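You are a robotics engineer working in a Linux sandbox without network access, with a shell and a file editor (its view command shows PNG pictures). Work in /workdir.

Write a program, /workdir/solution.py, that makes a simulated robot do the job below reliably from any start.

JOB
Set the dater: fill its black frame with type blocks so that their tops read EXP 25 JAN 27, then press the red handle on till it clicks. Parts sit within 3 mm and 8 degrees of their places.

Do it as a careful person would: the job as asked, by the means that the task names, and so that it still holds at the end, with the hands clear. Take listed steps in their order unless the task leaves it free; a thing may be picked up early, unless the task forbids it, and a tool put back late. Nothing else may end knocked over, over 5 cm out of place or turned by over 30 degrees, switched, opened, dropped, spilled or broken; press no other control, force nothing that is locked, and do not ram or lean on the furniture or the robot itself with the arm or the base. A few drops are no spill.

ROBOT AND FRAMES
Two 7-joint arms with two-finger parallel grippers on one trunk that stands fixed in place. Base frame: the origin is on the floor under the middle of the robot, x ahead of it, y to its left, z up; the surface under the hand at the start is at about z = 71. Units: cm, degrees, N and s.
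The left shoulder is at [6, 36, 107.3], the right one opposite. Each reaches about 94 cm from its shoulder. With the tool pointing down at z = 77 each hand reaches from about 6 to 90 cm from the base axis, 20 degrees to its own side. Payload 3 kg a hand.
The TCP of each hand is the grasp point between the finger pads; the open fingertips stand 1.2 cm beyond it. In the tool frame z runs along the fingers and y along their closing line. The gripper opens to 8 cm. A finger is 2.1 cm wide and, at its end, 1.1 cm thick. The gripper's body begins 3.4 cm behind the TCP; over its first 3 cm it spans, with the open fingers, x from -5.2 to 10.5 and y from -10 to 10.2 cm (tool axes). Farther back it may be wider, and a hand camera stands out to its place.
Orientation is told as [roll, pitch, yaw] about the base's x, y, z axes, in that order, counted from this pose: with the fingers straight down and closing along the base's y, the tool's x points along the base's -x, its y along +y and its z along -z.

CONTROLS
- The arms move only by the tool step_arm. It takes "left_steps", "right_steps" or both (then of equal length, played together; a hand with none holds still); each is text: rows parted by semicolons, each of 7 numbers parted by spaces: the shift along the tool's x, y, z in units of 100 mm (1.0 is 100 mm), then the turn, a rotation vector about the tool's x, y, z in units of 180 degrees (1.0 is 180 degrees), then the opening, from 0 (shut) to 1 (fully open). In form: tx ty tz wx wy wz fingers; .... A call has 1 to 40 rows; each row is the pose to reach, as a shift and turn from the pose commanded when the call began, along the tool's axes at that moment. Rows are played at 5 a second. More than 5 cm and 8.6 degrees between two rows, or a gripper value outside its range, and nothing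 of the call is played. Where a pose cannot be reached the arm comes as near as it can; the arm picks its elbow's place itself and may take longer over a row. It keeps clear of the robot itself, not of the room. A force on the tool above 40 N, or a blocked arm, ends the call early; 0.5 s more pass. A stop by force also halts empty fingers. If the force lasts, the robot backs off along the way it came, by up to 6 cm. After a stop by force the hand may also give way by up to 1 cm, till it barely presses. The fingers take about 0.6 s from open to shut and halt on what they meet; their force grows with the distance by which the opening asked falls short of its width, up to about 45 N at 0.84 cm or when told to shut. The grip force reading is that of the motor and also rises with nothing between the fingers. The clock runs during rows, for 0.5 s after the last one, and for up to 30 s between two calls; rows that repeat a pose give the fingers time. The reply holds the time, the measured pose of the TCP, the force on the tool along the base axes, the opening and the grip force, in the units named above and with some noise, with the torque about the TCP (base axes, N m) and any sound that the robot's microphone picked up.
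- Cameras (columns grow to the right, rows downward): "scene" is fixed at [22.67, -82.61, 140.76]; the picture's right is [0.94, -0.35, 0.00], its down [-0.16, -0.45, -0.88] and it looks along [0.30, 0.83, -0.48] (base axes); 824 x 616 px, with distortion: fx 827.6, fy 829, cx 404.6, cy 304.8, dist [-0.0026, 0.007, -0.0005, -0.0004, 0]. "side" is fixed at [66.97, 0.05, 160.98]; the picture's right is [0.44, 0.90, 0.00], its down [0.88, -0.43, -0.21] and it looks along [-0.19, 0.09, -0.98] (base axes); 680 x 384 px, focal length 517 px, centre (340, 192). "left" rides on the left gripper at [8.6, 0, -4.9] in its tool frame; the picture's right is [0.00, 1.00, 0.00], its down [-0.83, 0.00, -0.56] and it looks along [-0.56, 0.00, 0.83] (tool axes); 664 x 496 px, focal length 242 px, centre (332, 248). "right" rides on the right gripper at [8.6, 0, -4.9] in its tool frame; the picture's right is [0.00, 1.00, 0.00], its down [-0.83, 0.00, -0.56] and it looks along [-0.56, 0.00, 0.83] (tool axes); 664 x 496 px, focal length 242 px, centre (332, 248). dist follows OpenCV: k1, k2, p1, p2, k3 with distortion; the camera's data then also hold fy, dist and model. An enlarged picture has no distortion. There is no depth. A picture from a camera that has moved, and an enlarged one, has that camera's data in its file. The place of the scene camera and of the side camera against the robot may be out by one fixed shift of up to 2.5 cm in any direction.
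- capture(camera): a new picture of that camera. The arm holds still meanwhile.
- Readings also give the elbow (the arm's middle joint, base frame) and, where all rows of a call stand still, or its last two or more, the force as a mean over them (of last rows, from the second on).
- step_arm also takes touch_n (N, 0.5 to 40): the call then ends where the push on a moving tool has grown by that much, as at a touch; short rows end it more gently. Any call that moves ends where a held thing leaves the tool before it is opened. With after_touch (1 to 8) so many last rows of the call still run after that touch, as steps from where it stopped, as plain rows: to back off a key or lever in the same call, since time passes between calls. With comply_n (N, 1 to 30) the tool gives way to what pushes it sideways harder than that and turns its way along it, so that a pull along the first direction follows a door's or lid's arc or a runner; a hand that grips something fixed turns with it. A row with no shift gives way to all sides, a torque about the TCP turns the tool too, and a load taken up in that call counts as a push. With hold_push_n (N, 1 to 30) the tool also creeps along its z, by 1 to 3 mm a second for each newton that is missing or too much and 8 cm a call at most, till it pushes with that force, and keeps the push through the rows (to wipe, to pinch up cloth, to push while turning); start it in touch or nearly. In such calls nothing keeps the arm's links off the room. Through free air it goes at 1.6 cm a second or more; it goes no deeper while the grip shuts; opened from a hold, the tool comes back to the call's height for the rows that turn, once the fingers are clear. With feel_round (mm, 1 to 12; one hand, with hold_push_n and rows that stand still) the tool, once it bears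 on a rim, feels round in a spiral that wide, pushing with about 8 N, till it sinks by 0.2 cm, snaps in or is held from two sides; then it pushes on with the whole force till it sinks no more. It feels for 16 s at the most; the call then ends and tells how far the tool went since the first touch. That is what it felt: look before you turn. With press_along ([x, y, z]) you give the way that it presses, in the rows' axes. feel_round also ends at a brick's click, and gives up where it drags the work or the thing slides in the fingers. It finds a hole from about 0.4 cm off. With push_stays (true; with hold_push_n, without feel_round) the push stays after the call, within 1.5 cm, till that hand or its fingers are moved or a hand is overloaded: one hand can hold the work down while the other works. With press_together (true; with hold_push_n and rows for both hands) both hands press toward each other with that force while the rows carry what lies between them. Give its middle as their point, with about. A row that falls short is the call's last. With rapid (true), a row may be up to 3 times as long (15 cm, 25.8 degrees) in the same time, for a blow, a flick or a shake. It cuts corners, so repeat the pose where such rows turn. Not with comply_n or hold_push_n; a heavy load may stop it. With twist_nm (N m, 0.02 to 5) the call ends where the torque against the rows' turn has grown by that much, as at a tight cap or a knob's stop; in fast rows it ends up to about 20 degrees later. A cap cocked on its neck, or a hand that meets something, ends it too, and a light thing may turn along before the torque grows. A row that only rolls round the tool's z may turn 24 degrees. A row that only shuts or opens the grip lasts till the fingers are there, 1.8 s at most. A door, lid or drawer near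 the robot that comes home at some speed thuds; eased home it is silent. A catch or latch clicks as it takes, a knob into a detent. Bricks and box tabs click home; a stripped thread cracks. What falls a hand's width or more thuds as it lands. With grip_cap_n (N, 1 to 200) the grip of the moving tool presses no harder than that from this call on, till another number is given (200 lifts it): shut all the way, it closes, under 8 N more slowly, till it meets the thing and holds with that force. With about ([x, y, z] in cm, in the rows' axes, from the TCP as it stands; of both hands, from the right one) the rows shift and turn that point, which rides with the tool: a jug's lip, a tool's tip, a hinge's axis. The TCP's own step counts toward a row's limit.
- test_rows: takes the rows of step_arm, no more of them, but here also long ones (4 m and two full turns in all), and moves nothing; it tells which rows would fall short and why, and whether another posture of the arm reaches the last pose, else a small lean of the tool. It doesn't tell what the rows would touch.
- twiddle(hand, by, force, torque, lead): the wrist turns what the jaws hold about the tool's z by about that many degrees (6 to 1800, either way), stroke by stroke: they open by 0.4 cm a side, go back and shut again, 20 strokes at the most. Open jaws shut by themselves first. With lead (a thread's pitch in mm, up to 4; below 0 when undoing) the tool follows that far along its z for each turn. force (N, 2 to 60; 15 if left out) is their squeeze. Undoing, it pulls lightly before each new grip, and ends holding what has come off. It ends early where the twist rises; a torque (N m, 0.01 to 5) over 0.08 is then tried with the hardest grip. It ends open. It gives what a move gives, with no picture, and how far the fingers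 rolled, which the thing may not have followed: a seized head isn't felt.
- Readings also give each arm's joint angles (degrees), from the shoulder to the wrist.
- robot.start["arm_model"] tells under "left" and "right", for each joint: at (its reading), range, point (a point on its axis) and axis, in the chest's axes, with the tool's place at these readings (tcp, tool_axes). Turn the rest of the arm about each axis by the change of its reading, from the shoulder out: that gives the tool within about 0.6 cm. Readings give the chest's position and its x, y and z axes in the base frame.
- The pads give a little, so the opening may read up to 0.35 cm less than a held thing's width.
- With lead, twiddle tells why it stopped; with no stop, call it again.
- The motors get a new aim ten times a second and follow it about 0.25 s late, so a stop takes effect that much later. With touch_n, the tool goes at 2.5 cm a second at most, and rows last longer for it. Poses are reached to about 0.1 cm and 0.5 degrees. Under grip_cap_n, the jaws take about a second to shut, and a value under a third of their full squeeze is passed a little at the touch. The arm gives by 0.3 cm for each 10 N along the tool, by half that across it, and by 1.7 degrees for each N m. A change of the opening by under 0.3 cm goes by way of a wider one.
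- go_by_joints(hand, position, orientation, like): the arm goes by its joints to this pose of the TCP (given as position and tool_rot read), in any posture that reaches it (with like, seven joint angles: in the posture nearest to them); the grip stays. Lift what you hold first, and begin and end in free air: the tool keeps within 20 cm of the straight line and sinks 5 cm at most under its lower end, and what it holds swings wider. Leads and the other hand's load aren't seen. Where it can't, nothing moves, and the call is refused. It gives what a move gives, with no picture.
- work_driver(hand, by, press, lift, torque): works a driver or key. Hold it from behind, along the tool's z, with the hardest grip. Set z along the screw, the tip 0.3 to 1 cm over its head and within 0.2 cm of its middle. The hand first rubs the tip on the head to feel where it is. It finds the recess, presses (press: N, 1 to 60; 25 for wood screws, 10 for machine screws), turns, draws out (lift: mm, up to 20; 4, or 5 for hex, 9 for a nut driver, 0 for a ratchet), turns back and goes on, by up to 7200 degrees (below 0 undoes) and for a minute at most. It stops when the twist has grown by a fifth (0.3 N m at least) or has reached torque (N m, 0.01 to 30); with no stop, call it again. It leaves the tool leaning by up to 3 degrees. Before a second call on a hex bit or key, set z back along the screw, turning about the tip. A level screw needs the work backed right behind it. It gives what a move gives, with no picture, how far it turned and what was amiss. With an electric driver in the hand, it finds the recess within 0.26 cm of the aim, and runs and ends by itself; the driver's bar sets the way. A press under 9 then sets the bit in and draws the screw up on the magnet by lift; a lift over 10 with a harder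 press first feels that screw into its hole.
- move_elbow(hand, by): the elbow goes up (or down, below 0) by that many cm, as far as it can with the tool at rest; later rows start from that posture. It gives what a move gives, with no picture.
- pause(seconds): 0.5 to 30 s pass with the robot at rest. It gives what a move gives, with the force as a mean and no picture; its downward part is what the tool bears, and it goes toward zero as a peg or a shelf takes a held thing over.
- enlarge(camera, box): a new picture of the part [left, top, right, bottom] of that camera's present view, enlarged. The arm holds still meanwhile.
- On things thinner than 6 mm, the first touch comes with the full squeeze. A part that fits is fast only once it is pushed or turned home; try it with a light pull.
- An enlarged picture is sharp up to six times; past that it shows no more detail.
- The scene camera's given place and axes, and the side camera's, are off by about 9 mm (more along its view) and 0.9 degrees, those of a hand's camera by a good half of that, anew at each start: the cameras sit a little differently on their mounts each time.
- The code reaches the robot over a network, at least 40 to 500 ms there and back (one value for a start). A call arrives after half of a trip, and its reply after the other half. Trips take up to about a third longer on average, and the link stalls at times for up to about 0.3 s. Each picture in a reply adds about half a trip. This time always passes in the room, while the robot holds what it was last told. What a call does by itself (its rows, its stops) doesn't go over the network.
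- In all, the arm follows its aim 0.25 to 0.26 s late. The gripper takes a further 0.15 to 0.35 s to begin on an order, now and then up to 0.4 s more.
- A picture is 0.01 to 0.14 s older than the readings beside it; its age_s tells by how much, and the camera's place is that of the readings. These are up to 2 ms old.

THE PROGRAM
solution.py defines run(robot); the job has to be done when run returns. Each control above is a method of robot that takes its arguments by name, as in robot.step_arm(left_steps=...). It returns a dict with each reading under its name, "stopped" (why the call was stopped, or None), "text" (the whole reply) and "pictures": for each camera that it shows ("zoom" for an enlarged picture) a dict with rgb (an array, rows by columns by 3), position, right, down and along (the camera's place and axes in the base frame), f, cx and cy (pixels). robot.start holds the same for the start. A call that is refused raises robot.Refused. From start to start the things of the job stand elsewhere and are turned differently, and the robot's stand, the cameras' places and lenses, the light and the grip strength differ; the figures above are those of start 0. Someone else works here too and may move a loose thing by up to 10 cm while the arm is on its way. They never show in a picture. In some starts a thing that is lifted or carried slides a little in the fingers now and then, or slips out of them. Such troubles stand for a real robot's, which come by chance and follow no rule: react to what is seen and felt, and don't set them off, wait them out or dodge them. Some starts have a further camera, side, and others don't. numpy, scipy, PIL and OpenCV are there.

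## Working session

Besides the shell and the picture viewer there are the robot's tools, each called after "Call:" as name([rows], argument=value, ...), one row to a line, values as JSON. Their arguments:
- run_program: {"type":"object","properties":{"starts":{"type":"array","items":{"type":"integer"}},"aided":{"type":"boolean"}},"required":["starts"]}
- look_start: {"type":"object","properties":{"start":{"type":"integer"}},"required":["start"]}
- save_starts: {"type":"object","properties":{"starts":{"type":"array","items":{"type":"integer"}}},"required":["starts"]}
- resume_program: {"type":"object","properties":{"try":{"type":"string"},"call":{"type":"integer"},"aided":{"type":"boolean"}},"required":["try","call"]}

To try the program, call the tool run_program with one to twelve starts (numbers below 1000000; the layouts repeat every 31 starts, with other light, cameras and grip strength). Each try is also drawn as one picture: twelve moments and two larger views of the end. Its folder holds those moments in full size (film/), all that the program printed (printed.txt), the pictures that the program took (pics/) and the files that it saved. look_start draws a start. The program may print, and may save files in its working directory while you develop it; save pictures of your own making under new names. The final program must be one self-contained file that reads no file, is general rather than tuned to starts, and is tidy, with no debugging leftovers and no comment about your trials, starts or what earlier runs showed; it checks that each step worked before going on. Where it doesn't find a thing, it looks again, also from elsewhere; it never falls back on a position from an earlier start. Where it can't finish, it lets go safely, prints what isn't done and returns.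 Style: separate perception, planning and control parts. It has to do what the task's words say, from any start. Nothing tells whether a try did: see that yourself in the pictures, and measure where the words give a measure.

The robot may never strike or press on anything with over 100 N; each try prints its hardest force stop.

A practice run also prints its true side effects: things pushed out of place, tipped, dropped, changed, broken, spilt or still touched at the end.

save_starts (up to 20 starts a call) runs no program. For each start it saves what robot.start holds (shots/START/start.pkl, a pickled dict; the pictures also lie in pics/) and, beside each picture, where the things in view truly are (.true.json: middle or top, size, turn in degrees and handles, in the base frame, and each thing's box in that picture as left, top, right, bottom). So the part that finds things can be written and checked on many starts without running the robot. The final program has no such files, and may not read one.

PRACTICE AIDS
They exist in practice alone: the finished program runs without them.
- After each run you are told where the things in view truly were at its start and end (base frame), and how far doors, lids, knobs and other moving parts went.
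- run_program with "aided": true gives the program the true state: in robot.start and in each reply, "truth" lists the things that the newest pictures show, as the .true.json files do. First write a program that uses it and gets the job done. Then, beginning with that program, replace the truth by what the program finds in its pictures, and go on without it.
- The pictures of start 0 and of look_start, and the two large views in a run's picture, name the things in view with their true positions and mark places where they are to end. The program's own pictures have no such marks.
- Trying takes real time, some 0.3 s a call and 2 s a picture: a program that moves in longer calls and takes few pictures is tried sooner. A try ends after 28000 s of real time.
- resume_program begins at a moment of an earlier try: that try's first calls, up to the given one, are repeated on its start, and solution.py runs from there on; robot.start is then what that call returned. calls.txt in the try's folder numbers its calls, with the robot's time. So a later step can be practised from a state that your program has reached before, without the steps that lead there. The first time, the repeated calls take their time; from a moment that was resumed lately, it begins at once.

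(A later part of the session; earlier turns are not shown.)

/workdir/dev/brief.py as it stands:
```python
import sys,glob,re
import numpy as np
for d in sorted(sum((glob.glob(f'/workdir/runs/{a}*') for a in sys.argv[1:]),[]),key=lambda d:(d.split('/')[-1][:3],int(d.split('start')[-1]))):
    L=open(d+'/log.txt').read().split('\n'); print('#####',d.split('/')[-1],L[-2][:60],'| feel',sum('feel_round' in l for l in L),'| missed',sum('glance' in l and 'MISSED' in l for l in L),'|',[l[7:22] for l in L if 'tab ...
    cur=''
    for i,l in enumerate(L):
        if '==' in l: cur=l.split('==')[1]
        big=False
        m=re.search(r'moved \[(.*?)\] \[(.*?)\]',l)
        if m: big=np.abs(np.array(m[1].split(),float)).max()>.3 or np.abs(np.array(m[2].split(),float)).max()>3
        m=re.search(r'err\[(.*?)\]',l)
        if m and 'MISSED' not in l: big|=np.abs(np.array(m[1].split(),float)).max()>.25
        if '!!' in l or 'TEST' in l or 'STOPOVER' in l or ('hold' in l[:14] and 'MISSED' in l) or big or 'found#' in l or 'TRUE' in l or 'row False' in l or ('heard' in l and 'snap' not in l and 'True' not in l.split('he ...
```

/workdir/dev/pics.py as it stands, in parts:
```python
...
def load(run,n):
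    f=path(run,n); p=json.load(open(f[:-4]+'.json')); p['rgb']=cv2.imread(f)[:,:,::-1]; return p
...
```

Call:
run_program(starts=[0,3,5,6,8,9,14,17], aided=true)

```text
start 0: the program ran to its end; ended at 128 s after 86 calls; force stops 0; side effects: none; picture: runs/021_start0/film.png
truly, at the start (base frame, cm): exp type block middle [54.8, -1.1, 72.9], turned -135.0 degrees; two type block middle [62.5, -5.2, 72.5], turned -114.0 degrees; five type block middle [57.2, 15.6, 72.5], turned -51.0 degrees; jan type block middle [74.8, 5.1, 72.5], turned -69.0 degrees; two type block middle [61.8, -11.3, 72.5], turned -4.0 degrees; seven type block middle [79.4, 10.1, 72.5], turned -134.0 degrees; dater handle middle [74.9, 15.1, 73.8], turned -151.0 degrees; kitchen scale tare button middle [65.0, -17.6, 72.9], slid to -0.0 (shut 0.0, open 0.2); kitchen scale middle [75.0, -19.8, 71.9], turned -135.0 degrees; one type block middle [53.0, 5.7, 72.9], turned -135.0 degrees; dater frame middle [69.6, 21.6, 72.8], turned -135.0 degrees; jun type block middle [58.9, 3.1, 72.9], turned -135.0 degrees; three type block middle [51.1, -4.8, 72.9], turned -135.0 degrees; order card middle [83.8, -8.1, 71.0], turned -47.0 degrees; ink pad middle [86.6, -37.1, 71.8], turned -135.0 degrees; card offcut middle [91.2, -17.7, 71.0], turned -115.0 degrees
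truly, at the end (base frame, cm): exp type block middle [54.8, -1.1, 72.9], turned -135.0 degrees; two type block middle [60.8, 15.1, 72.1], turned -126.0 degrees; five type block middle [57.2, 15.6, 72.5], turned -51.0 degrees; jan type block middle [74.8, 5.1, 72.5], turned -69.0 degrees; two type block middle [61.8, -11.3, 72.5], turned -4.0 degrees; seven type block middle [79.4, 10.1, 72.5], turned -134.0 degrees; dater handle middle [74.9, 15.1, 73.8], turned -151.0 degrees; kitchen scale tare button middle [65.0, -17.6, 72.9], slid to -0.0 (shut 0.0, open 0.2); jun type block middle [58.9, 3.1, 72.9], turned -135.0 degrees; three type block middle [51.1, -4.8, 72.9], turned -135.0 degrees; kitchen scale middle [75.0, -19.8, 71.9], turned -135.0 degrees; one type block middle [53.0, 5.7, 72.9], turned -135.0 degrees; black marker pen middle [82.0, 4.5, 71.9], turned 135.0 degrees; order card middle [83.8, -8.1, 71.0], turned -47.0 degrees; marker cap middle [85.6, 7.8, 72.0], turned 134.0 degrees; card offcut middle [91.2, -17.7, 71.0], turned -115.0 degrees
truly, parts that move: kitchen scale tare button slides from 0 (shut) to 2 (open) mm: -0 at the start, -0 to -0 on the way, -0 at the end
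Stopped because there is no way to get hold of the 2 block. Not done: setting the EXP block, setting the 2 block, setting the 5 block, setting the JAN block, setting the 2 block, setting the 7 block, pressing the handle on.

start 3: the program ran to its end; ended at 926 s after 624 calls; force stops 0; side effects: none; picture: runs/021_start3/film.png
truly, at the start (base frame, cm): exp type block middle [56.2, -11.9, 72.5], turned -29.0 degrees; two type block middle [45.8, -4.2, 72.5], turned -61.0 degrees; five type block middle [77.1, -0.8, 72.5], turned 16.0 degrees; jan type block middle [63.6, -11.6, 72.5], turned -157.0 degrees; two type block middle [67.0, -8.1, 72.5], turned -2.0 degrees; seven type block middle [64.1, -3.7, 72.5], turned 113.0 degrees; dater handle middle [74.2, 7.3, 73.8], turned 65.0 degrees; three type block middle [51.1, -11.9, 72.9], turned -135.0 degrees; dater frame middle [69.6, 14.5, 72.8], turned -135.0 degrees; kitchen scale tare button middle [65.0, -24.7, 72.9], slid to -0.0 (shut 0.0, open 0.2); one type block middle [53.0, -1.4, 72.9], turned -135.0 degrees; jun type block middle [58.9, -4.0, 72.9], turned -135.0 degrees; kitchen scale middle [75.0, -26.9, 71.9], turned -135.0 degrees; black marker pen middle [82.0, -2.6, 71.9], turned 135.0 degrees; marker cap middle [85.6, 0.7, 72.0], turned 134.0 degrees
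truly, at the end (base frame, cm): exp type block middle [56.2, -11.9, 72.5], turned -29.0 degrees; two type block middle [55.7, -60.6, 1.1], turned -14.0 degrees; five type block middle [70.2, 15.1, 73.1], turned -135.0 degrees; jan type block middle [63.6, -11.6, 72.5], turned -157.0 degrees; two type block middle [71.5, 16.5, 73.1], turned -135.0 degrees; seven type block middle [64.0, -3.7, 72.5], turned 113.0 degrees; dater handle middle [74.2, 7.4, 73.8], turned 65.0 degrees; dater frame middle [69.6, 14.5, 72.8], turned -135.0 degrees; marker cap middle [85.6, 0.7, 72.0], turned 134.0 degrees; black marker pen middle [82.0, -2.6, 71.9], turned 135.0 degrees
truly, parts that move: kitchen scale tare button slides from 0 (shut) to 2 (open) mm: -0 at the start, -0 to -0 on the way, -0 at the end; right front corner flap turns from 0 (shut) to 90 (open) degrees: 0 at the start, 0 to 0 on the way, 0 at the end; right front corner flap tab turns from 0 (shut) to 60 (open) degrees: 0 at the start, 0 to 0 on the way, 0 at the end; front wall turns from 0 (shut) to 90 (open) degrees: 0 at the start, 0 to 0 on the way, 0 at the end; top cabinet drawer slides from 0 (shut) to 455 (open) mm: 0 at the start, 0 to 0 on the way, 0 at the end; right side wall turns from 0 (shut) to 90 (open) degrees: 0 at the start, 0 to 0 on the way, 0 at the end
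Stopped because the 2 block was not found. Not done: setting the EXP block, setting the JAN block, setting the 2 block, setting the 7 block, pressing the handle on.

start 5: the program ran to its end; ended at 568 s after 327 calls; force stops 0; side effects: none; picture: runs/021_start5/film.png
truly, at the start (base frame, cm): exp type block middle [59.1, -5.1, 72.5], turned 58.0 degrees; two type block middle [56.7, 0.8, 72.5], turned -44.0 degrees; five type block middle [46.4, 6.1, 72.9], turned -135.0 degrees; jan type block middle [54.0, 20.0, 72.5], turned 160.0 degrees; two type block middle [66.5, 9.7, 72.5], turned -137.0 degrees; seven type block middle [70.8, 15.6, 72.5], turned -117.0 degrees; dater handle middle [81.4, 18.7, 73.8], turned 52.0 degrees; dater frame middle [66.1, 25.1, 72.8], turned -135.0 degrees; kitchen scale tare button middle [61.5, -14.1, 72.9], slid to -0.0 (shut 0.0, open 0.2); kitchen scale middle [71.4, -16.2, 71.9], turned -135.0 degrees; one type block middle [49.5, 9.2, 72.9], turned -135.0 degrees; jun type block middle [55.4, 6.6, 72.9], turned -135.0 degrees; three type block middle [47.5, -1.3, 72.9], turned -135.0 degrees; order card middle [80.3, -4.6, 71.0], turned -47.0 degrees; marker cap middle [82.1, 11.3, 72.0], turned 134.0 degrees; black marker pen middle [78.5, 8.0, 71.9], turned 135.0 degrees
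truly, at the end (base frame, cm): exp type block middle [59.1, -5.1, 72.5], turned 58.0 degrees; two type block middle [56.7, 0.8, 72.5], turned -44.0 degrees; five type block middle [46.4, 6.1, 72.9], turned -135.0 degrees; jan type block middle [54.0, 20.0, 72.5], turned 160.0 degrees; two type block middle [75.0, 20.1, 72.5], turned -59.0 degrees; seven type block middle [70.8, 15.6, 72.5], turned -117.0 degrees; dater handle middle [81.4, 18.7, 73.8], turned 52.0 degrees; three type block middle [47.5, -1.3, 72.9], turned -135.0 degrees; one type block middle [49.5, 9.2, 72.9], turned -135.0 degrees; jun type block middle [55.4, 6.6, 72.9], turned -135.0 degrees; kitchen scale tare button middle [61.5, -14.1, 72.9], slid to -0.0 (shut 0.0, open 0.2); dater frame middle [66.1, 25.1, 72.8], turned -135.0 degrees; kitchen scale middle [71.4, -16.2, 71.9], turned -135.0 degrees; black marker pen middle [78.5, 8.0, 71.9], turned 135.0 degrees; order card middle [80.3, -4.6, 71.0], turned -47.0 degrees
truly, parts that move: kitchen scale tare button slides from 0 (shut) to 2 (open) mm: -0 at the start, -0 to -0 on the way, -0 at the end; top cabinet drawer slides from 0 (shut) to 455 (open) mm: 0 at the start, 0 to 0 on the way, 0 at the end; right front corner flap tab turns from 0 (shut) to 60 (open) degrees: 0 at the start, 0 to 0 on the way, 0 at the end; right front corner flap turns from 0 (shut) to 90 (open) degrees: 0 at the start, 0 to 0 on the way, 0 at the end; front wall turns from 0 (shut) to 90 (open) degrees: 0 at the start, 0 to 0 on the way, 0 at the end; right side wall turns from 0 (shut) to 90 (open) degrees: 0 at the start, 0 to 0 on the way, 0 at the end; right front corner flap turns from 0 (shut) to 90 (open) degrees: 0 at the start, 0 to 0 on the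 way, 0 at the end; right front corner flap turns from 0 (shut) to 90 (open) degrees: 0 at the start, 0 to 0 on the way, 0 at the end
Stopped because the 2 block was not found. Not done: setting the EXP block, setting the 2 block, setting the 5 block, setting the JAN block, setting the 2 block, setting the 7 block, pressing the handle on.

start 6: the program ran to its end; ended at 406 s after 279 calls; force stops 0; side effects: none; picture: runs/021_start6/film.png
truly, at the start (base frame, cm): exp type block middle [59.5, -4.8, 72.5], turned 61.0 degrees; two type block middle [71.6, 11.3, 72.5], turned 32.0 degrees; five type block middle [64.9, 5.2, 72.5], turned -78.0 degrees; jan type block middle [51.0, -10.8, 72.5], turned 139.0 degrees; two type block middle [52.6, 18.1, 72.5], turned -9.0 degrees; seven type block middle [59.2, 9.8, 72.5], turned -66.0 degrees; dater handle middle [74.9, 22.7, 73.8], turned -138.0 degrees; kitchen scale tare button middle [57.9, -17.6, 72.9], slid to -0.0 (shut 0.0, open 0.2); kitchen scale middle [67.9, -19.8, 71.9], turned -135.0 degrees; three type block middle [44.0, -4.8, 72.9], turned -135.0 degrees; jun type block middle [51.8, 3.0, 72.9], turned -135.0 degrees; order card middle [76.7, -8.1, 71.0], turned -47.0 degrees; one type block middle [46.0, 5.7, 72.9], turned -135.0 degrees; black marker pen middle [74.9, 4.5, 71.9], turned 135.0 degrees; card offcut middle [84.1, -17.7, 71.0], turned -115.0 degrees; dater frame middle [62.6, 21.6, 72.8], turned -135.0 degrees
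truly, at the end (base frame, cm): exp type block middle [59.5, -4.8, 72.5], turned 61.0 degrees; two type block middle [64.5, 23.6, 73.1], turned -136.0 degrees; five type block middle [63.3, 22.3, 73.1], turned -135.0 degrees; jan type block middle [51.0, -10.8, 72.5], turned 139.0 degrees; two type block middle [77.4, 30.4, 71.7], turned 37.0 degrees; seven type block middle [59.2, 9.8, 72.5], turned -66.0 degrees; dater handle middle [74.9, 22.7, 73.8], turned -139.0 degrees; kitchen scale tare button middle [57.9, -17.6, 72.9], slid to -0.0 (shut 0.0, open 0.2); kitchen scale middle [67.9, -19.8, 71.9], turned -135.0 degrees; order card middle [76.7, -8.1, 71.0], turned -47.0 degrees; black marker pen middle [74.9, 4.5, 71.9], turned 135.0 degrees; jun type block middle [51.8, 3.0, 72.9], turned -135.0 degrees; marker cap middle [78.6, 7.8, 72.0], turned 134.0 degrees; three type block middle [44.0, -4.8, 72.9], turned -135.0 degrees; card offcut middle [84.1, -17.7, 71.0], turned -115.0 degrees; one type block middle [46.0, 5.7, 72.9], turned -135.0 degrees
truly, parts that move: kitchen scale tare button slides from 0 (shut) to 2 (open) mm: -0 at the start, -0 to -0 on the way, -0 at the end; top cabinet drawer slides from 0 (shut) to 455 (open) mm: 0 at the start, 0 to 0 on the way, 0 at the end; right front corner flap tab turns from 0 (shut) to 60 (open) degrees: 0 at the start, 0 to 0 on the way, 0 at the end; right front corner flap turns from 0 (shut) to 90 (open) degrees: 0 at the start, 0 to 0 on the way, 0 at the end; right front corner flap turns from 0 (shut) to 90 (open) degrees: 0 at the start, 0 to 0 on the way, 0 at the end; right front corner flap turns from 0 (shut) to 90 (open) degrees: 0 at the start, 0 to 0 on the way, 0 at the end; front wall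 turns from 0 (shut) to 90 (open) degrees: 0 at the start, 0 to 0 on the way, 0 at the end; right side wall front tab turns from 0 (shut) to 60 (open) degrees: -0 at the start, -0 to -0 on the way, -0 at the end
Stopped because there is no way to get hold of the 2 block. Not done: setting the EXP block, setting the JAN block, setting the 2 block, setting the 7 block, pressing the handle on.

start 8: the program ran to its end; ended at 694 s after 416 calls; force stops 0; side effects: date five1 on the floor; picture: runs/021_start8/film.png
truly, at the start (base frame, cm): exp type block middle [74.0, 6.3, 72.5], turned 146.0 degrees; two type block middle [84.3, 14.1, 72.5], turned 6.0 degrees; five type block middle [47.1, 5.2, 72.5], turned 47.0 degrees; jan type block middle [54.9, -8.3, 72.5], turned -69.0 degrees; two type block middle [72.8, 0.2, 72.5], turned -130.0 degrees; seven type block middle [66.4, 3.4, 72.5], turned -130.0 degrees; dater handle middle [81.7, 22.2, 73.8], turned -129.0 degrees; dater frame middle [69.6, 21.6, 72.8], turned -135.0 degrees; three type block middle [51.1, -4.8, 72.9], turned -135.0 degrees; kitchen scale tare button middle [65.0, -17.6, 72.9], slid to -0.0 (shut 0.0, open 0.2); jun type block middle [58.9, 3.1, 72.9], turned -135.0 degrees; one type block middle [53.0, 5.7, 72.9], turned -135.0 degrees; kitchen scale middle [75.0, -19.8, 71.9], turned -135.0 degrees; black marker pen middle [82.0, 4.5, 71.9], turned 135.0 degrees; marker cap middle [85.6, 7.8, 72.0], turned 134.0 degrees; order card middle [83.8, -8.1, 71.0], turned -47.0 degrees
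truly, at the end (base frame, cm): exp type block middle [74.0, 6.3, 72.5], turned 146.0 degrees; two type block middle [71.6, 23.6, 73.1], turned -135.0 degrees; five type block middle [35.2, 33.3, 0.7], turned -9.0 degrees; jan type block middle [54.9, -8.3, 72.5], turned -69.0 degrees; two type block middle [72.8, 0.2, 72.5], turned -130.0 degrees; seven type block middle [66.4, 3.4, 72.5], turned -130.0 degrees; dater handle middle [81.7, 22.2, 73.8], turned -129.0 degrees; dater frame middle [69.7, 21.6, 72.8], turned -135.0 degrees; marker cap middle [85.6, 7.8, 72.0], turned 134.0 degrees; black marker pen middle [82.0, 4.5, 71.9], turned 135.0 degrees; right front corner flap tab middle [115.4, 18.5, 74.0], turned to 0.0 degrees (shut 0.0, open 60.0); right front corner flap middle [115.5, 16.3, 74.0], turned to 0.0 degrees (shut 0.0, open 90.0); right front corner flap middle [115.8, 16.8, 73.9], turned to 0.0 degrees (shut 0.0, open 90.0); front wall middle [122.5, 23.5, 74.0], turned to 0.0 degrees (shut 0.0, open 90.0); order card middle [83.8, -8.1, 71.0], turned -47.0 degrees; front wall middle [122.8, 23.9, 73.9], turned to 0.0 degrees (shut 0.0, open 90.0)
truly, parts that move: kitchen scale tare button slides from 0 (shut) to 2 (open) mm: -0 at the start, -0 to -0 on the way, -0 at the end; right front corner flap turns from 0 (shut) to 90 (open) degrees: 0 at the start, 0 to 0 on the way, 0 at the end; right front corner flap tab turns from 0 (shut) to 60 (open) degrees: 0 at the start, 0 to 0 on the way, 0 at the end; top cabinet drawer slides from 0 (shut) to 455 (open) mm: 0 at the start, 0 to 0 on the way, 0 at the end; front wall turns from 0 (shut) to 90 (open) degrees: 0 at the start, 0 to 0 on the way, 0 at the end; right front corner flap turns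 from 0 (shut) to 90 (open) degrees: 0 at the start, 0 to 0 on the way, 0 at the end; right front corner flap turns from 0 (shut) to 90 (open) degrees: 0 at the start, 0 to 0 on the way, 0 at the end; right side wall front tab turns from 0 (shut) to 60 (open) degrees: -0 at the start, -0 to -0 on the way, -0 at the end
Stopped because the 5 block was not found. Not done: setting the EXP block, setting the 5 block, setting the JAN block, setting the 2 block, setting the 7 block, pressing the handle on.

start 9: the program ran to its end; ended at 736 s after 445 calls; force stops 0; side effects: date five1 on the floor; picture: runs/021_start9/film.png
truly, at the start (base frame, cm): exp type block middle [50.9, -16.0, 72.5], turned -69.0 degrees; two type block middle [56.7, -3.8, 72.6], turned -149.0 degrees; five type block middle [35.9, -4.6, 72.5], turned 114.0 degrees; jan type block middle [53.5, -8.4, 72.5], turned 82.0 degrees; two type block middle [43.7, 1.4, 72.5], turned 154.0 degrees; seven type block middle [58.1, -14.3, 72.5], turned -149.0 degrees; dater handle middle [69.0, 3.0, 73.8], turned 73.0 degrees; kitchen scale tare button middle [57.9, -24.7, 72.9], slid to -0.0 (shut 0.0, open 0.2); dater frame middle [62.6, 14.5, 72.8], turned -135.0 degrees; three type block middle [44.0, -11.9, 72.9], turned -135.0 degrees; kitchen scale middle [67.9, -26.9, 71.9], turned -135.0 degrees; jun type block middle [51.8, -4.0, 72.9], turned -135.0 degrees; one type block middle [46.0, -1.4, 72.9], turned -135.0 degrees; order card middle [76.7, -15.2, 71.0], turned -47.0 degrees; black marker pen middle [74.9, -2.6, 71.9], turned 135.0 degrees; marker cap middle [78.6, 0.7, 72.0], turned 134.0 degrees
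truly, at the end (base frame, cm): exp type block middle [50.9, -16.0, 72.5], turned -69.0 degrees; two type block middle [64.5, 16.5, 73.1], turned -134.0 degrees; five type block middle [34.6, 34.1, 1.1], turned -166.0 degrees; jan type block middle [53.5, -8.4, 72.5], turned 82.0 degrees; two type block middle [43.7, 1.4, 72.5], turned 154.0 degrees; seven type block middle [58.1, -14.3, 72.5], turned -149.0 degrees; dater handle middle [69.0, 3.0, 73.8], turned 73.0 degrees; dater frame middle [62.6, 14.6, 72.8], turned -135.0 degrees; marker cap middle [78.6, 0.8, 72.0], turned 134.0 degrees; black marker pen middle [75.0, -2.5, 71.9], turned 134.0 degrees; jun type block middle [51.8, -4.0, 72.9], turned -135.0 degrees; one type block middle [46.0, -1.4, 72.9], turned -135.0 degrees; kitchen scale tare button middle [57.9, -24.7, 72.9], slid to -0.0 (shut 0.0, open 0.2); three type block middle [44.0, -11.9, 72.9], turned -135.0 degrees
truly, parts that move: kitchen scale tare button slides from 0 (shut) to 2 (open) mm: -0 at the start, -0 to -0 on the way, -0 at the end; right front corner flap tab turns from 0 (shut) to 60 (open) degrees: 0 at the start, 0 to 0 on the way, 0 at the end; top cabinet drawer slides from 0 (shut) to 455 (open) mm: 0 at the start, 0 to 0 on the way, 0 at the end; right front corner flap turns from 0 (shut) to 90 (open) degrees: 0 at the start, 0 to 0 on the way, 0 at the end; right side wall turns from 0 (shut) to 90 (open) degrees: 0 at the start, 0 to 0 on the way, 0 at the end
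Stopped because the 5 block was not found. Not done: setting the EXP block, setting the 5 block, setting the JAN block, setting the 2 block, setting the 7 block, pressing the handle on.

start 14: the program ran to its end; ended at 388 s after 206 calls; force stops 0; side effects: none; picture: runs/021_start14/film.png
truly, at the start (base frame, cm): exp type block middle [68.2, 6.6, 72.5], turned 178.0 degrees; two type block middle [59.1, -0.6, 72.5], turned -60.0 degrees; five type block middle [48.5, -7.6, 72.5], turned 124.0 degrees; jan type block middle [54.5, 15.4, 72.5], turned 135.0 degrees; two type block middle [53.9, -4.9, 72.5], turned -83.0 degrees; seven type block middle [62.3, 2.8, 72.5], turned 23.0 degrees; dater handle middle [68.7, 18.4, 73.8], turned -137.0 degrees; kitchen scale tare button middle [57.9, -17.6, 72.9], slid to -0.0 (shut 0.0, open 0.2); kitchen scale middle [67.9, -19.8, 71.9], turned -135.0 degrees; dater frame middle [62.6, 21.6, 72.8], turned -135.0 degrees; three type block middle [44.0, -4.8, 72.9], turned -135.0 degrees; jun type block middle [51.8, 3.1, 72.9], turned -135.0 degrees; one type block middle [46.0, 5.7, 72.9], turned -135.0 degrees; order card middle [76.7, -8.1, 71.0], turned -47.0 degrees; black marker pen middle [74.9, 4.5, 71.9], turned 135.0 degrees; card offcut middle [84.1, -17.7, 71.0], turned -115.0 degrees
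truly, at the end (base frame, cm): exp type block middle [68.2, 6.6, 72.5], turned 178.0 degrees; two type block middle [64.6, 23.5, 73.1], turned -134.0 degrees; five type block middle [54.1, -5.1, 72.1], turned 70.0 degrees; jan type block middle [54.5, 15.4, 72.5], turned 135.0 degrees; two type block middle [58.7, -5.2, 72.1], turned -83.0 degrees; seven type block middle [62.3, 2.8, 72.5], turned 23.0 degrees; dater handle middle [68.7, 18.4, 73.8], turned -137.0 degrees; kitchen scale tare button middle [57.9, -17.6, 72.9], slid to -0.0 (shut 0.0, open 0.2); kitchen scale middle [67.9, -19.8, 71.9], turned -135.0 degrees; order card middle [76.7, -8.1, 71.0], turned -47.0 degrees; black marker pen middle [74.9, 4.5, 71.9], turned 135.0 degrees; jun type block middle [51.8, 3.1, 72.9], turned -135.0 degrees; marker cap middle [78.6, 7.8, 72.0], turned 134.0 degrees; three type block middle [44.0, -4.8, 72.9], turned -135.0 degrees; card offcut middle [84.1, -17.7, 71.0], turned -115.0 degrees; one type block middle [46.0, 5.7, 72.9], turned -135.0 degrees
truly, parts that move: kitchen scale tare button slides from 0 (shut) to 2 (open) mm: -0 at the start, -0 to -0 on the way, -0 at the end; top cabinet drawer slides from 0 (shut) to 455 (open) mm: 0 at the start, 0 to 0 on the way, 0 at the end; right front corner flap tab turns from 0 (shut) to 60 (open) degrees: 0 at the start, 0 to 0 on the way, 0 at the end; right front corner flap turns from 0 (shut) to 90 (open) degrees: 0 at the start, 0 to 0 on the way, 0 at the end; right front corner flap turns from 0 (shut) to 90 (open) degrees: 0 at the start, 0 to 0 on the way, 0 at the end; right front corner flap turns from 0 (shut) to 90 (open) degrees: 0 at the start, 0 to 0 on the way, 0 at the end; front wall turns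 from 0 (shut) to 90 (open) degrees: 0 at the start, 0 to 0 on the way, 0 at the end
Stopped because there is no way to get hold of the 5 block. Not done: setting the EXP block, setting the 5 block, setting the JAN block, setting the 2 block, setting the 7 block, pressing the handle on.

start 17: the program ran to its end; ended at 834 s after 602 calls; force stops 0; side effects: none; picture: runs/021_start17/film.png
truly, at the start (base frame, cm): exp type block middle [46.9, -11.5, 72.5], turned 24.0 degrees; two type block middle [64.1, 6.1, 72.5], turned 133.0 degrees; five type block middle [59.8, 3.5, 72.5], turned 157.0 degrees; jan type block middle [35.3, 2.2, 72.5], turned 54.0 degrees; two type block middle [52.0, -5.0, 72.5], turned -32.0 degrees; seven type block middle [64.7, 1.7, 72.5], turned 100.0 degrees; dater handle middle [74.0, 23.7, 73.8], turned -137.0 degrees; kitchen scale tare button middle [54.4, -21.1, 72.9], slid to -0.0 (shut 0.0, open 0.2); kitchen scale middle [64.3, -23.3, 71.9], turned -135.0 degrees; dater frame middle [59.0, 18.0, 72.8], turned -135.0 degrees; jun type block middle [48.3, -0.5, 72.9], turned -135.0 degrees; order card middle [73.2, -11.7, 71.0], turned -47.0 degrees; three type block middle [40.4, -8.3, 72.9], turned -135.0 degrees; black marker pen middle [71.4, 0.9, 71.9], turned 135.0 degrees; one type block middle [42.4, 2.1, 72.9], turned -135.0 degrees; card offcut middle [80.6, -21.2, 71.0], turned -115.0 degrees
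truly, at the end (base frame, cm): exp type block middle [62.6, 21.7, 73.1], turned -135.0 degrees; two type block middle [60.9, 20.0, 73.1], turned -134.0 degrees; five type block middle [59.6, 18.7, 73.1], turned -134.0 degrees; jan type block middle [57.8, 16.9, 73.1], turned -135.0 degrees; two type block middle [56.1, 15.1, 73.1], turned -135.0 degrees; seven type block middle [54.8, 13.9, 73.1], turned -135.0 degrees; dater handle middle [59.0, 18.0, 76.3], turned -135.0 degrees; dater frame middle [59.0, 18.0, 72.8], turned -135.0 degrees; jun type block middle [48.3, -0.5, 72.9], turned -135.0 degrees; marker cap middle [75.0, 4.3, 72.0], turned 134.0 degrees; black marker pen middle [71.4, 0.9, 71.9], turned 135.0 degrees; one type block middle [42.4, 2.1, 72.9], turned -135.0 degrees; three type block middle [40.4, -8.3, 72.9], turned -135.0 degrees; order card middle [73.2, -11.7, 71.0], turned -47.0 degrees; kitchen scale tare button middle [54.4, -21.1, 72.9], slid to -0.0 (shut 0.0, open 0.2)
truly, parts that move: kitchen scale tare button slides from 0 (shut) to 2 (open) mm: -0 at the start, -0 to -0 on the way, -0 at the end; right front corner flap turns from 0 (shut) to 90 (open) degrees: 0 at the start, 0 to 0 on the way, 0 at the end; right front corner flap tab turns from 0 (shut) to 60 (open) degrees: 0 at the start, 0 to 0 on the way, 0 at the end; top cabinet drawer slides from 0 (shut) to 455 (open) mm: 0 at the start, 0 to 0 on the way, 0 at the end; right front corner flap turns from 0 (shut) to 90 (open) degrees: 0 at the start, 0 to 0 on the way, 0 at the end; right front corner flap turns from 0 (shut) to 90 (open) degrees: 0 at the start, 0 to 0 on the way, 0 at the end; right side wall turns from 0 (shut) to 90 (open) degrees: 0 at the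 start, 0 to 0 on the way, 0 at the end; right side wall front tab turns from 0 (shut) to 60 (open) degrees: -0 at the start, -0 to -0 on the way, -0 at the end
The dater reads EXP 25 JAN 27 and its handle is on.
```

```bash
cd /workdir; python3 dev/brief.py 021 | cut -c1-200 | grep -v "Dropped sab"
```

```text
##### 021_start0  127.2 end calls 86 real 172 cpu 34 | feel 0 | missed 0 | ['table 70.97 fra'] ['0.017']
 2 1       79.5 !! SABOTAGE lean 45 [67.24 9.97 81.35 | -124.5 t44.9]
 2 1       81.2    TRUE [([60.8, 15.1, 72.1], -126.0, 90), ([61.8, -11.3, 72.5], -4.0, 0)]
 2 1       81.2 !! search 2 near [67.08  9.88 81.23]
 2 1      105.8    found#71 ['[61.65 -11.14 74.08 | -4.1 t0.3]', '[62.09 14.21 72.27 | -126.9 t89.9]']
 2 1      127.2 !! Unfinished there is no way to get hold of the 2 block in plan
##### 021_start3  925.5 end calls 624 real 895 cpu 167 | feel 0 | missed 12 | ['table 70.97 fra'] ['0.024']
 2 1       75.8 !! SABOTAGE lean 0 [71.40 15.14 80.37 | -128.4 t0.4]
 2 1       77.4    TRUE [([45.8, -4.2, 72.5], -61.0, 0), ([71.4, 15.1, 75.0], -129.0, 0)]
 2 1       77.4 !! search 2 near [71.41 15.16 80.23]
 2 1       80.3    found#60 ['[45.77 -4.33 73.93 | -60.9 t0.1]', '[70.33 13.25 74.57 | -129.0 t0.3]']
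 5 2      150.0 !! SABOTAGE lean 35 [73.22 8.07 80.61 | 134.3 t37.0]
 5 2      151.6    TRUE [([77.4, 0.6, 71.7], 143.0, 90)]
 5 2      151.6 !! search 5 near [73.04  8.35 80.44]
 5 2      199.6    found#147 ['[77.96 -0.84 71.71 | 115.5 t90.3]']
 5 2      224.5   plan STOPOVER cost 25.5 fitter open 3.4 tool [77.48 0.20 72.72 | -64.5 l5.0] grasp [ 1.05 -0.   -1.1 ] goal [70.00 -5.50 71.67 | 40.0 t90.0]
 5 2      262.7   hold#184 MISSED [69.97 -5.55 78.26 | 40.0 t89.9]  err[ 0.02  0.01 -0.05] yaw29.2 tilt 90
 5 2      305.2   plan STOPOVER cost 23.3 fitter open 3.4 tool [70.85 -4.75 72.63 | -139.4 l0.2] grasp [ 0.96 -0.   -1.1 ] goal [70.00 -5.50 71.67 | 40.0 t90.0]
 5 2      345.9   hold#234 MISSED [69.96 -5.50 78.28 | 40.0 t89.9]  err[-0.19 -0.04 -0.03] yaw88.0 tilt 90
 5 2      388.3   plan STOPOVER cost 23.0 fitter open 3.4 tool [70.86 -4.86 72.62 | -140.0 l0.3] grasp [ 0.96 -0.   -1.1 ] goal [70.00 -5.50 71.67 | 20.0 t90.0]
 5 2      429.5   hold#284 MISSED [70.03 -5.48 78.29 | 20.4 t89.9]  err[-0.06 -0.06 -0.02] yaw59.3 tilt 90
 5 2      462.9   plan STOPOVER cost 20.0 fitter open 3.4 tool [70.77 -5.24 72.73 | 19.8 l35.0] grasp [ 1.05  0.   -0.8 ] goal [82.00 21.50 73.97 | 100.0 t0.0]
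 5 2      485.9   hold#328 moved [ 0.06  0.09 -0.09] [13.3 -9.8 12.2] [81.94 21.55 80.80 | 104.0 t20.3]  err[0.33 0.29 0.29] yaw5.4 tilt 1
 5 2      495.7 !! Setback the place on the table is not free in put_down
 2 4      567.5 !! SABOTAGE lean 25 [54.29 2.24 80.58 | -91.1 t24.4]
 2 4      569.1    #390 {} [54.36, 2.2, 80.76] [-0.8, 0.7, 0.2] 4.98 ['heard: thud, thud']
 2 4      569.1    TRUE [([40.8, -54.6, 5.0], 38.0, 19), ([71.5, 16.5, 73.1], -135.0, 0)]
 2 4      569.1 !! search 2 near [54.36  2.2  80.76]
 2 4      923.0 !! Unfinished the 2 block was not found in search
##### 021_start5  567.7 end calls 327 real 570 cpu 102 | feel 0 | missed 0 | ['table 70.96 fra'] ['0.018']
 2 1       85.0 !! SABOTAGE lean 35 [67.25 19.02 81.09 | -135.7 t34.9]
 2 1       86.7    TRUE [([56.7, 0.8, 72.5], -44.0, 0), ([75.0, 20.1, 72.5], -59.0, 180)]
 2 1       86.7 !! search 2 near [67.15 19.14 80.87]
 2 1      563.9 !! Unfinished the 2 block was not found in search
##### 021_start6  406.3 end calls 279 real 455 cpu 76 | feel 1 | missed 8 | ['table 70.94 fra'] ['0.023']
 2 1       75.3 !! SABOTAGE lean 25 [54.78 19.18 80.59 | -33.8 t25.1]
 2 1       76.9    TRUE [([71.6, 11.3, 72.5], 32.0, 0), ([53.3, 16.9, 71.7], 132.0, 90)]
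 2 1       76.9 !! search 2 near [54.88 19.12 80.68]
 2 1      105.7    found#73 ['[71.50 11.26 73.95 | 32.1 t0.2]', '[54.27 15.66 71.72 | 131.8 t90.3]']
 2 1      139.0   plan STOPOVER cost 44.5 fitter open 4.2 tool [53.18 16.81 72.33 | -138.0 l0.5] grasp [ 0.66  0.   -1.5 ] goal [65.50 12.50 71.64 | 180.0 t90.0]
 2 1      179.2   hold#112 MISSED [65.36 12.69 78.34 | 179.7 t90.1]  err[-0.04 -0.11 -0.06] yaw-103.7 tilt 89
 2 1      217.1   plan STOPOVER cost 17.7 fitter open 3.4 tool [64.65 12.38 72.75 | 179.7 l35.2] grasp [ 1.05  0.   -0.8 ] goal [77.50 33.50 73.94 | 120.0 t0.0]
 2 1      256.3   hold#160 moved [ 0.21  0.12 -0.25] [-14.5 -12.5 -14.4] [77.32 33.50 80.77 | 116.3 t23.4]  err[-0.77  0.04  0.39] yaw-5.8 tilt 1
 2 1      266.6 !! Setback the place on the table is not free in put_down
 5 2      332.3 !! SABOTAGE lean 0 [64.13 13.02 81.11 | -103.9 t0.5]
 5 2      334.0    TRUE [([64.1, 13.0, 72.5], -104.0, 0)]
 5 2      334.0 !! search 5 near [64.06 12.72 80.89]
 5 2      337.1    found#220 ['[64.07 13.04 74.04 | -103.4 t0.5]']
 2 4      385.5    TRUE [([64.5, 23.6, 73.1], -136.0, 0), ([77.4, 30.4, 71.7], 37.0, 90)]
 2 4      385.5 !! search 2 near [77.39 33.47 76.95]
 2 4      387.5    found#263 ['[64.41 23.49 74.60 | -136.0 t0.7]', '[76.68 28.91 71.72 | 64.8 t89.9]']
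 2 4      406.3 !! Unfinished there is no way to get hold of the 2 block in plan
##### 021_start8  693.5 end calls 416 real 635 cpu 103 | feel 0 | missed 0 | ['table 70.99 fra'] ['0.021']
 2 1       81.8   plan STOPOVER cost 12.8 fitter open 2.6 tool [84.32 14.78 74.22 | -83.5 l24.6] grasp [0.   0.52 0.15] goal [73.00 12.50 73.99 | 0.0 t0.0]
 2 1      104.9 !! SABOTAGE lean 0 [72.97 12.55 81.27 | -0.1 t0.1]
 2 1      106.7    TRUE [([73.0, 12.5, 72.5], 0.0, 0), ([72.8, 0.2, 72.5], -130.0, 0)]
 2 1      106.7 !! search 2 near [72.97 13.12 81.57]
 2 1      110.9    found#70 ['[72.83 0.31 74.02 | -129.4 t0.2]', '[73.04 12.50 73.99 | -0.5 t1.1]']
 2 1      134.8 !! Dropped the part slipped out of the fingers in play
 2 1      134.8    TRUE [([72.6, 15.6, 72.5], -34.0, 0), ([72.8, 0.2, 72.5], -130.0, 0)]
 2 1      134.8 !! search 2 near [72.29 17.42 81.32]
 2 1      138.5    found#89 ['[72.83 0.31 74.02 | -129.4 t0.2]', '[72.67 15.68 74.05 | -34.6 t0.2]']
 5 2      178.4    TRUE [([47.1, 5.2, 72.5], 47.0, 0)]
 5 2      178.4 !! search 5 near None
 5 2      212.7    found#136 ['[47.12 5.23 73.99 | 47.4 t0.4]']
 5 2      235.7 !! SABOTAGE lean 0 [52.28 8.68 81.28 | 84.9 t0.4]
 5 2      237.5    #151 {} [52.29, 8.91, 81.41] [0.5, -0.2, -0.1] 5.01 ['heard: thud, thud']
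 5 2      237.5    TRUE [([34.9, 33.6, 1.3], 86.0, 91)]
 5 2      237.5 !! search 5 near [52.29  8.91 81.41]
 5 2      507.1    TEST left hand would fall short: row 8 (row 8: the arm would meet the other arm; short by 1.3 cm and 5.0 degrees; no clear posture reaches the last pose from here; it does with the
 5 2      507.1 !! Setback a pose is out of reach in play
 5 2      690.8 !! Unfinished the 5 block was not found in search
##### 021_start9  735.6 end calls 445 real 690 cpu 128 | feel 0 | missed 1 | ['table 70.99 fra'] ['0.018', '0.030']
 2 1       83.9 !! SABOTAGE lean 25 [58.38 0.51 80.72 | -145.1 t16.4]
 2 1       85.6    TRUE [([59.8, -5.5, 71.7], -32.0, 90), ([43.7, 1.4, 72.5], 154.0, 0)]
 2 1       85.6 !! search 2 near [58.47  0.51 80.55]
 2 1      111.1    found#71 ['[61.01 -6.27 71.71 | -32.4 t90.2]', '[43.64 1.46 73.99 | 154.2 t0.1]']
 2 1      142.2   plan STOPOVER cost 21.9 HELPER open 3.4 tool [60.82 -6.16 72.69 | 147.5 l30.4] grasp [-1.02  0.   -0.2 ] goal [61.00 -5.50 73.99 | 140.0 t0.0]
 5 2      295.5 !! SABOTAGE lean 25 [46.36 3.01 80.64 | 156.1 t25.0]
 5 2      297.2    #179 {} [46.08, 3.04, 80.84] [0.2, 1.0, -0.3] 4.99 ['heard: thud']
 5 2      297.2    TRUE [([34.0, 33.3, 1.8], -164.0, 115)]
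 5 2      297.2 !! search 5 near [46.08  3.04 80.84]
 5 2      559.0    TEST left hand would fall short: row 10, 11, 12, 13, 14, 15, 16, 17 (row 10: the arm would meet the other arm; short by 0.5 cm and 5.0 degrees; no clear posture reaches the last po
 5 2      559.0 !! Setback a pose is out of reach in play
 5 2      559.0    TEST left hand would fall short: row 11, 12, 13, 14, 15, 16 (row 11: the arm would meet the other arm; short by 0.4 cm and 4.0 degrees; no clear posture reaches the last pose from 
 5 2      559.0 !! Setback a pose is out of reach in play
 5 2      732.4 !! Unfinished the 5 block was not found in search
##### 021_start14  387.5 end calls 206 real 418 cpu 77 | feel 1 | missed 3 | ['table 71.00 fra'] ['0.026']
 2 1       93.6 !! SABOTAGE lean 35 [61.97 11.35 80.60 | -97.3 t34.9]
 2 1       95.5    TRUE [([65.0, 8.1, 71.7], -29.0, 90), ([53.9, -4.9, 72.5], -83.0, 0)]
 2 1       95.5 !! search 2 near [61.91 11.49 80.4 ]
 2 1      118.3    found#68 ['[54.02 -4.89 74.06 | -82.5 t1.8]', '[63.60 8.62 71.75 | -18.6 t90.5]']
 2 1      151.6   plan STOPOVER cost 21.1 fitter open 3.4 tool [63.83 8.56 72.71 | -18.6 l30.7] grasp [ 1.02  0.   -0.2 ] goal [76.00 29.00 74.00 | 100.0 t0.0]
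 2 1      194.6   hold#97 moved [ 0.11 -0.05 -0.12] [-4.8  9.  -7.9] [76.07 29.00 80.81 | 99.6 t12.8]  err[-0.13 -0.17  0.14] yaw1.3 tilt 0
 5 2      296.6 !! SABOTAGE lean 35 [50.78 -3.25 81.07 | 137.6 t35.4]
 5 2      298.5    TRUE [([54.1, -5.1, 72.1], 70.0, 90)]
 5 2      298.5 !! search 5 near [50.47 -3.09 80.96]
 5 2      355.6    found#188 ['[55.66 -5.71 72.27 | 70.9 t90.3]']
 5 2      387.5 !! Unfinished there is no way to get hold of the 5 block in plan
##### 021_start17  833.7 end calls 602 real 845 cpu 152 | feel 5 | missed 9 | ['table 70.98 fra'] ['0.021']
 2 1       73.7 !! SABOTAGE lean 0 [62.79 11.58 80.67 | 169.5 t0.0]
 2 1       75.2    TRUE [([62.8, 11.5, 72.5], 169.0, 0), ([52.0, -5.0, 72.5], -32.0, 0)]
 2 1       75.2 !! search 2 near [62.86 11.58 80.46]
 2 1       78.2    found#60 ['[51.93 -5.09 73.98 | -32.0 t0.2]', '[62.70 11.49 74.00 | 169.3 t0.5]']
 5 2      140.2 !! SABOTAGE lean 25 [59.62 9.07 80.72 | -178.1 t25.5]
 5 2      141.7    TRUE [([58.0, 4.5, 71.7], 160.0, 90)]
 5 2      141.7 !! search 5 near [59.46  8.99 80.56]
 5 2      145.7    found#112 ['[56.50 4.06 71.62 | -165.2 t90.1]']
 5 2      165.0   plan STOPOVER cost 20.6 fitter open 3.4 tool [56.56 4.01 72.83 | 14.4 l30.3] grasp [-1.02  0.   -0.2 ] goal [68.50 6.50 73.98 | -120.0 t0.0]
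 2 4      270.9 !! SABOTAGE lean 25 [53.67 3.31 80.61 | -74.1 t25.4]
 2 4      272.5    TRUE [([61.0, 19.9, 73.1], -134.0, 0), ([74.0, 12.0, 71.7], -104.0, 90)]
 2 4      272.5 !! search 2 near [53.68  3.33 80.37]
 2 4      309.7    found#235 ['[60.86 19.84 74.56 | -134.3 t0.5]', '[72.61 12.71 71.68 | -29.3 t91.0]']
 2 4      335.6   plan STOPOVER cost 22.2 fitter open 3.4 tool [73.48 12.14 72.64 | -29.5 l0.8] grasp [ 0.96  0.   -1.1 ] goal [71.50 11.00 71.68 | 0.0 t90.0]
 2 4      393.9   plan STOPOVER cost 16.7 fitter open 3.4 tool [72.23 11.00 72.71 | 0.2 l35.8] grasp [ 1.05  0.   -0.8 ] goal [71.50 9.50 73.98 | 60.0 t0.0]
 2 4      426.1 !! Setback the place on the table is not free in put_down
 2 4      438.3    TEST left hand would fall short: row 9, 10, 11, 12, 13, 14 (row 9: joint 6 at its end (1 is at the shoulder); short by 0.5 cm and 5.0 degrees; another posture of the arm reaches th
 2 4      438.3 !! Setback a pose is out of reach in play
 2 4      458.5    TRUE [([60.9, 20.0, 73.1], -134.0, 0), ([72.2, 8.7, 71.7], -161.0, 90)]
 2 4      458.5 !! search 2 near [68.59  8.46 75.92]
 2 4      466.4    found#335 ['[60.86 19.84 74.56 | -134.3 t0.5]', '[73.54 9.16 71.71 | -160.2 t90.3]']
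 2 4      493.6   plan STOPOVER cost 22.2 fitter open 3.4 tool [72.48 8.80 72.61 | 19.2 l0.3] grasp [ 0.96 -0.   -1.1 ] goal [68.50 11.00 71.68 | -160.0 t90.0]
 2 4      532.1   hold#372 MISSED [68.38 11.03 78.28 | -160.3 t90.0]  err[-0.03  0.03 -0.02] yaw62.6 tilt 90
 2 4      570.4   plan STOPOVER cost 16.5 fitter open 3.4 tool [67.80 10.78 72.72 | -159.9 l35.3] grasp [ 1.05  0.   -0.8 ] goal [67.00 14.00 73.98 | -100.0 t0.0]
 2 4      646.7   in NO!! [0.22 0.01 1.1 ]
```

```bash
cd /workdir && python3 dev/pics.py 021_start3 328 021_start6 160 021_start14 97 188 021_start0 71 021_start6 263 021_start3 184 021_start17 335; grep -n -A14 "393.9   plan" runs/021_start17/log.txt | cut -c1-220; python3 - <<'E'
import pickle,glob,numpy as np
s=pickle.load(open('/workdir/shots/0/start.pkl','rb')); m=s['arm_model']['left']
for k,v in m.items(): print(k,np.round(v,2).tolist())
E
```

```text
89: 393.9   plan STOPOVER cost 16.7 fitter open 3.4 tool [72.23 11.00 72.71 | 0.2 l35.8] grasp [ 1.05  0.   -0.8 ] goal [71.50 9.50 73.98 | 60.0 t0.0]
90- 401.1   glance#288 2 seen [71.47 10.98 71.65 | 0.0 t90.6] res 52 err[-0.13 -0.13 -0.04] yaw168.2 tilt 90
91- 410.7   grip 2 gap 2.08 at [72.21 11.10 72.83 | -0.0 l35.7]
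92- 419.1   hold#301 moved [-0.05  0.02  0.12] [-0.   0.7 -0.1] [71.37 9.38 80.60 | 60.0 t1.1]  err[-0.06 -0.13  0.  ] yaw0.0 tilt 1
93- 425.0    #305 {'touch_n': 4.0} [72.01, 10.43, 74.97] [-0.3, -0.4, 0.3] 2.08 ['stopped in row 19 (left hand): the force on the tool changed by as much as was asked; the commanded pose now l']
94- 426.1    #307 {'touch_n': 4.0} [71.96, 10.44, 74.88] [-0.5, 0.0, 0.5] 2.08 ['stopped in row 3 (left hand): the force on the tool changed by as much as was asked; the commanded pose now li']
95- 426.1 !! Setback the place on the table is not free in put_down
96- 438.3    TEST left hand would fall short: row 9, 10, 11, 12, 13, 14 (row 9: joint 6 at its end (1 is at the shoulder); short by 0.5 cm and 5.0 degrees; another posture of the arm reaches the last pose)
97- 438.3 !! Setback a pose is out of reach in play
98- 443.4    #314 {'touch_n': 4.0} [67.41, 7.79, 76.36] [0.0, -1.2, -0.6] 2.08 ['stopped in row 20 (left hand): the force on the tool changed by as much as was asked; the commanded pose now l']
99- 444.4    #315 {'touch_n': 4.0} [67.43, 7.81, 76.37] [-0.1, 0.6, 0.0] 2.08 ['stopped in row 2 (left hand): the force on the tool changed by as much as was asked; the commanded pose now li']
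100- 451.3   glance#321 2 MISSED [68.59 8.46 75.92 | -153.3 t62.2] res 0 err[-3.99 -1.51  3.52] yaw-11.8 tilt 90
101- 455.6   glance#324 2 MISSED [68.59 8.46 75.92 | -153.3 t62.2] res 0 err[-3.99 -1.51  3.52] yaw-11.8 tilt 90
102- 458.5   glance#327 2 MISSED [68.59 8.46 75.92 | -153.3 t62.2] res 0 err[-3.99 -1.51  3.52] yaw-11.8 tilt 90
103- 458.5    TRUE [([60.9, 20.0, 73.1], -134.0, 0), ([72.2, 8.7, 71.7], -161.0, 90)]
at [9.19, -9.72, 5.6, 140.71, 1.26, 48.96, 13.89]
range [[-164.0, 164.0], [-99.0, 99.0], [-164.0, 164.0], [6.0, 174.0], [-164.0, 164.0], [-33.0, 179.0], [-209.0, 119.0]]
point [[6.0, 36.0, 0.0], [6.0, 36.0, 0.0], [0.73, 36.85, 31.15], [8.59, 34.76, 32.53], [41.93, 26.33, 13.55], [41.93, 26.33, 13.55], [50.47, 24.22, 2.85]]
axis [[0.0, 0.0, -1.0], [0.16, 0.99, 0.0], [0.17, -0.03, -0.99], [0.25, 0.97, 0.02], [-0.73, 0.18, 0.66], [0.24, 0.97, -0.0], [-0.0, 0.0, 1.0]]Traceback (most recent call last):
  File "<stdin>", line 3, in <module>
    return _wrapfunc(a, 'round', decimals=decimals, out=out)
    return _wrapit(obj, method, *args, **kwds)
    result = getattr(arr, method)(*args, **kwds)
numpy._core._exceptions._UFuncOutputCastingError: Cannot cast ufunc 'multiply' output from dtype('float64') to dtype('bool') with casting rule 'same_kind'
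```

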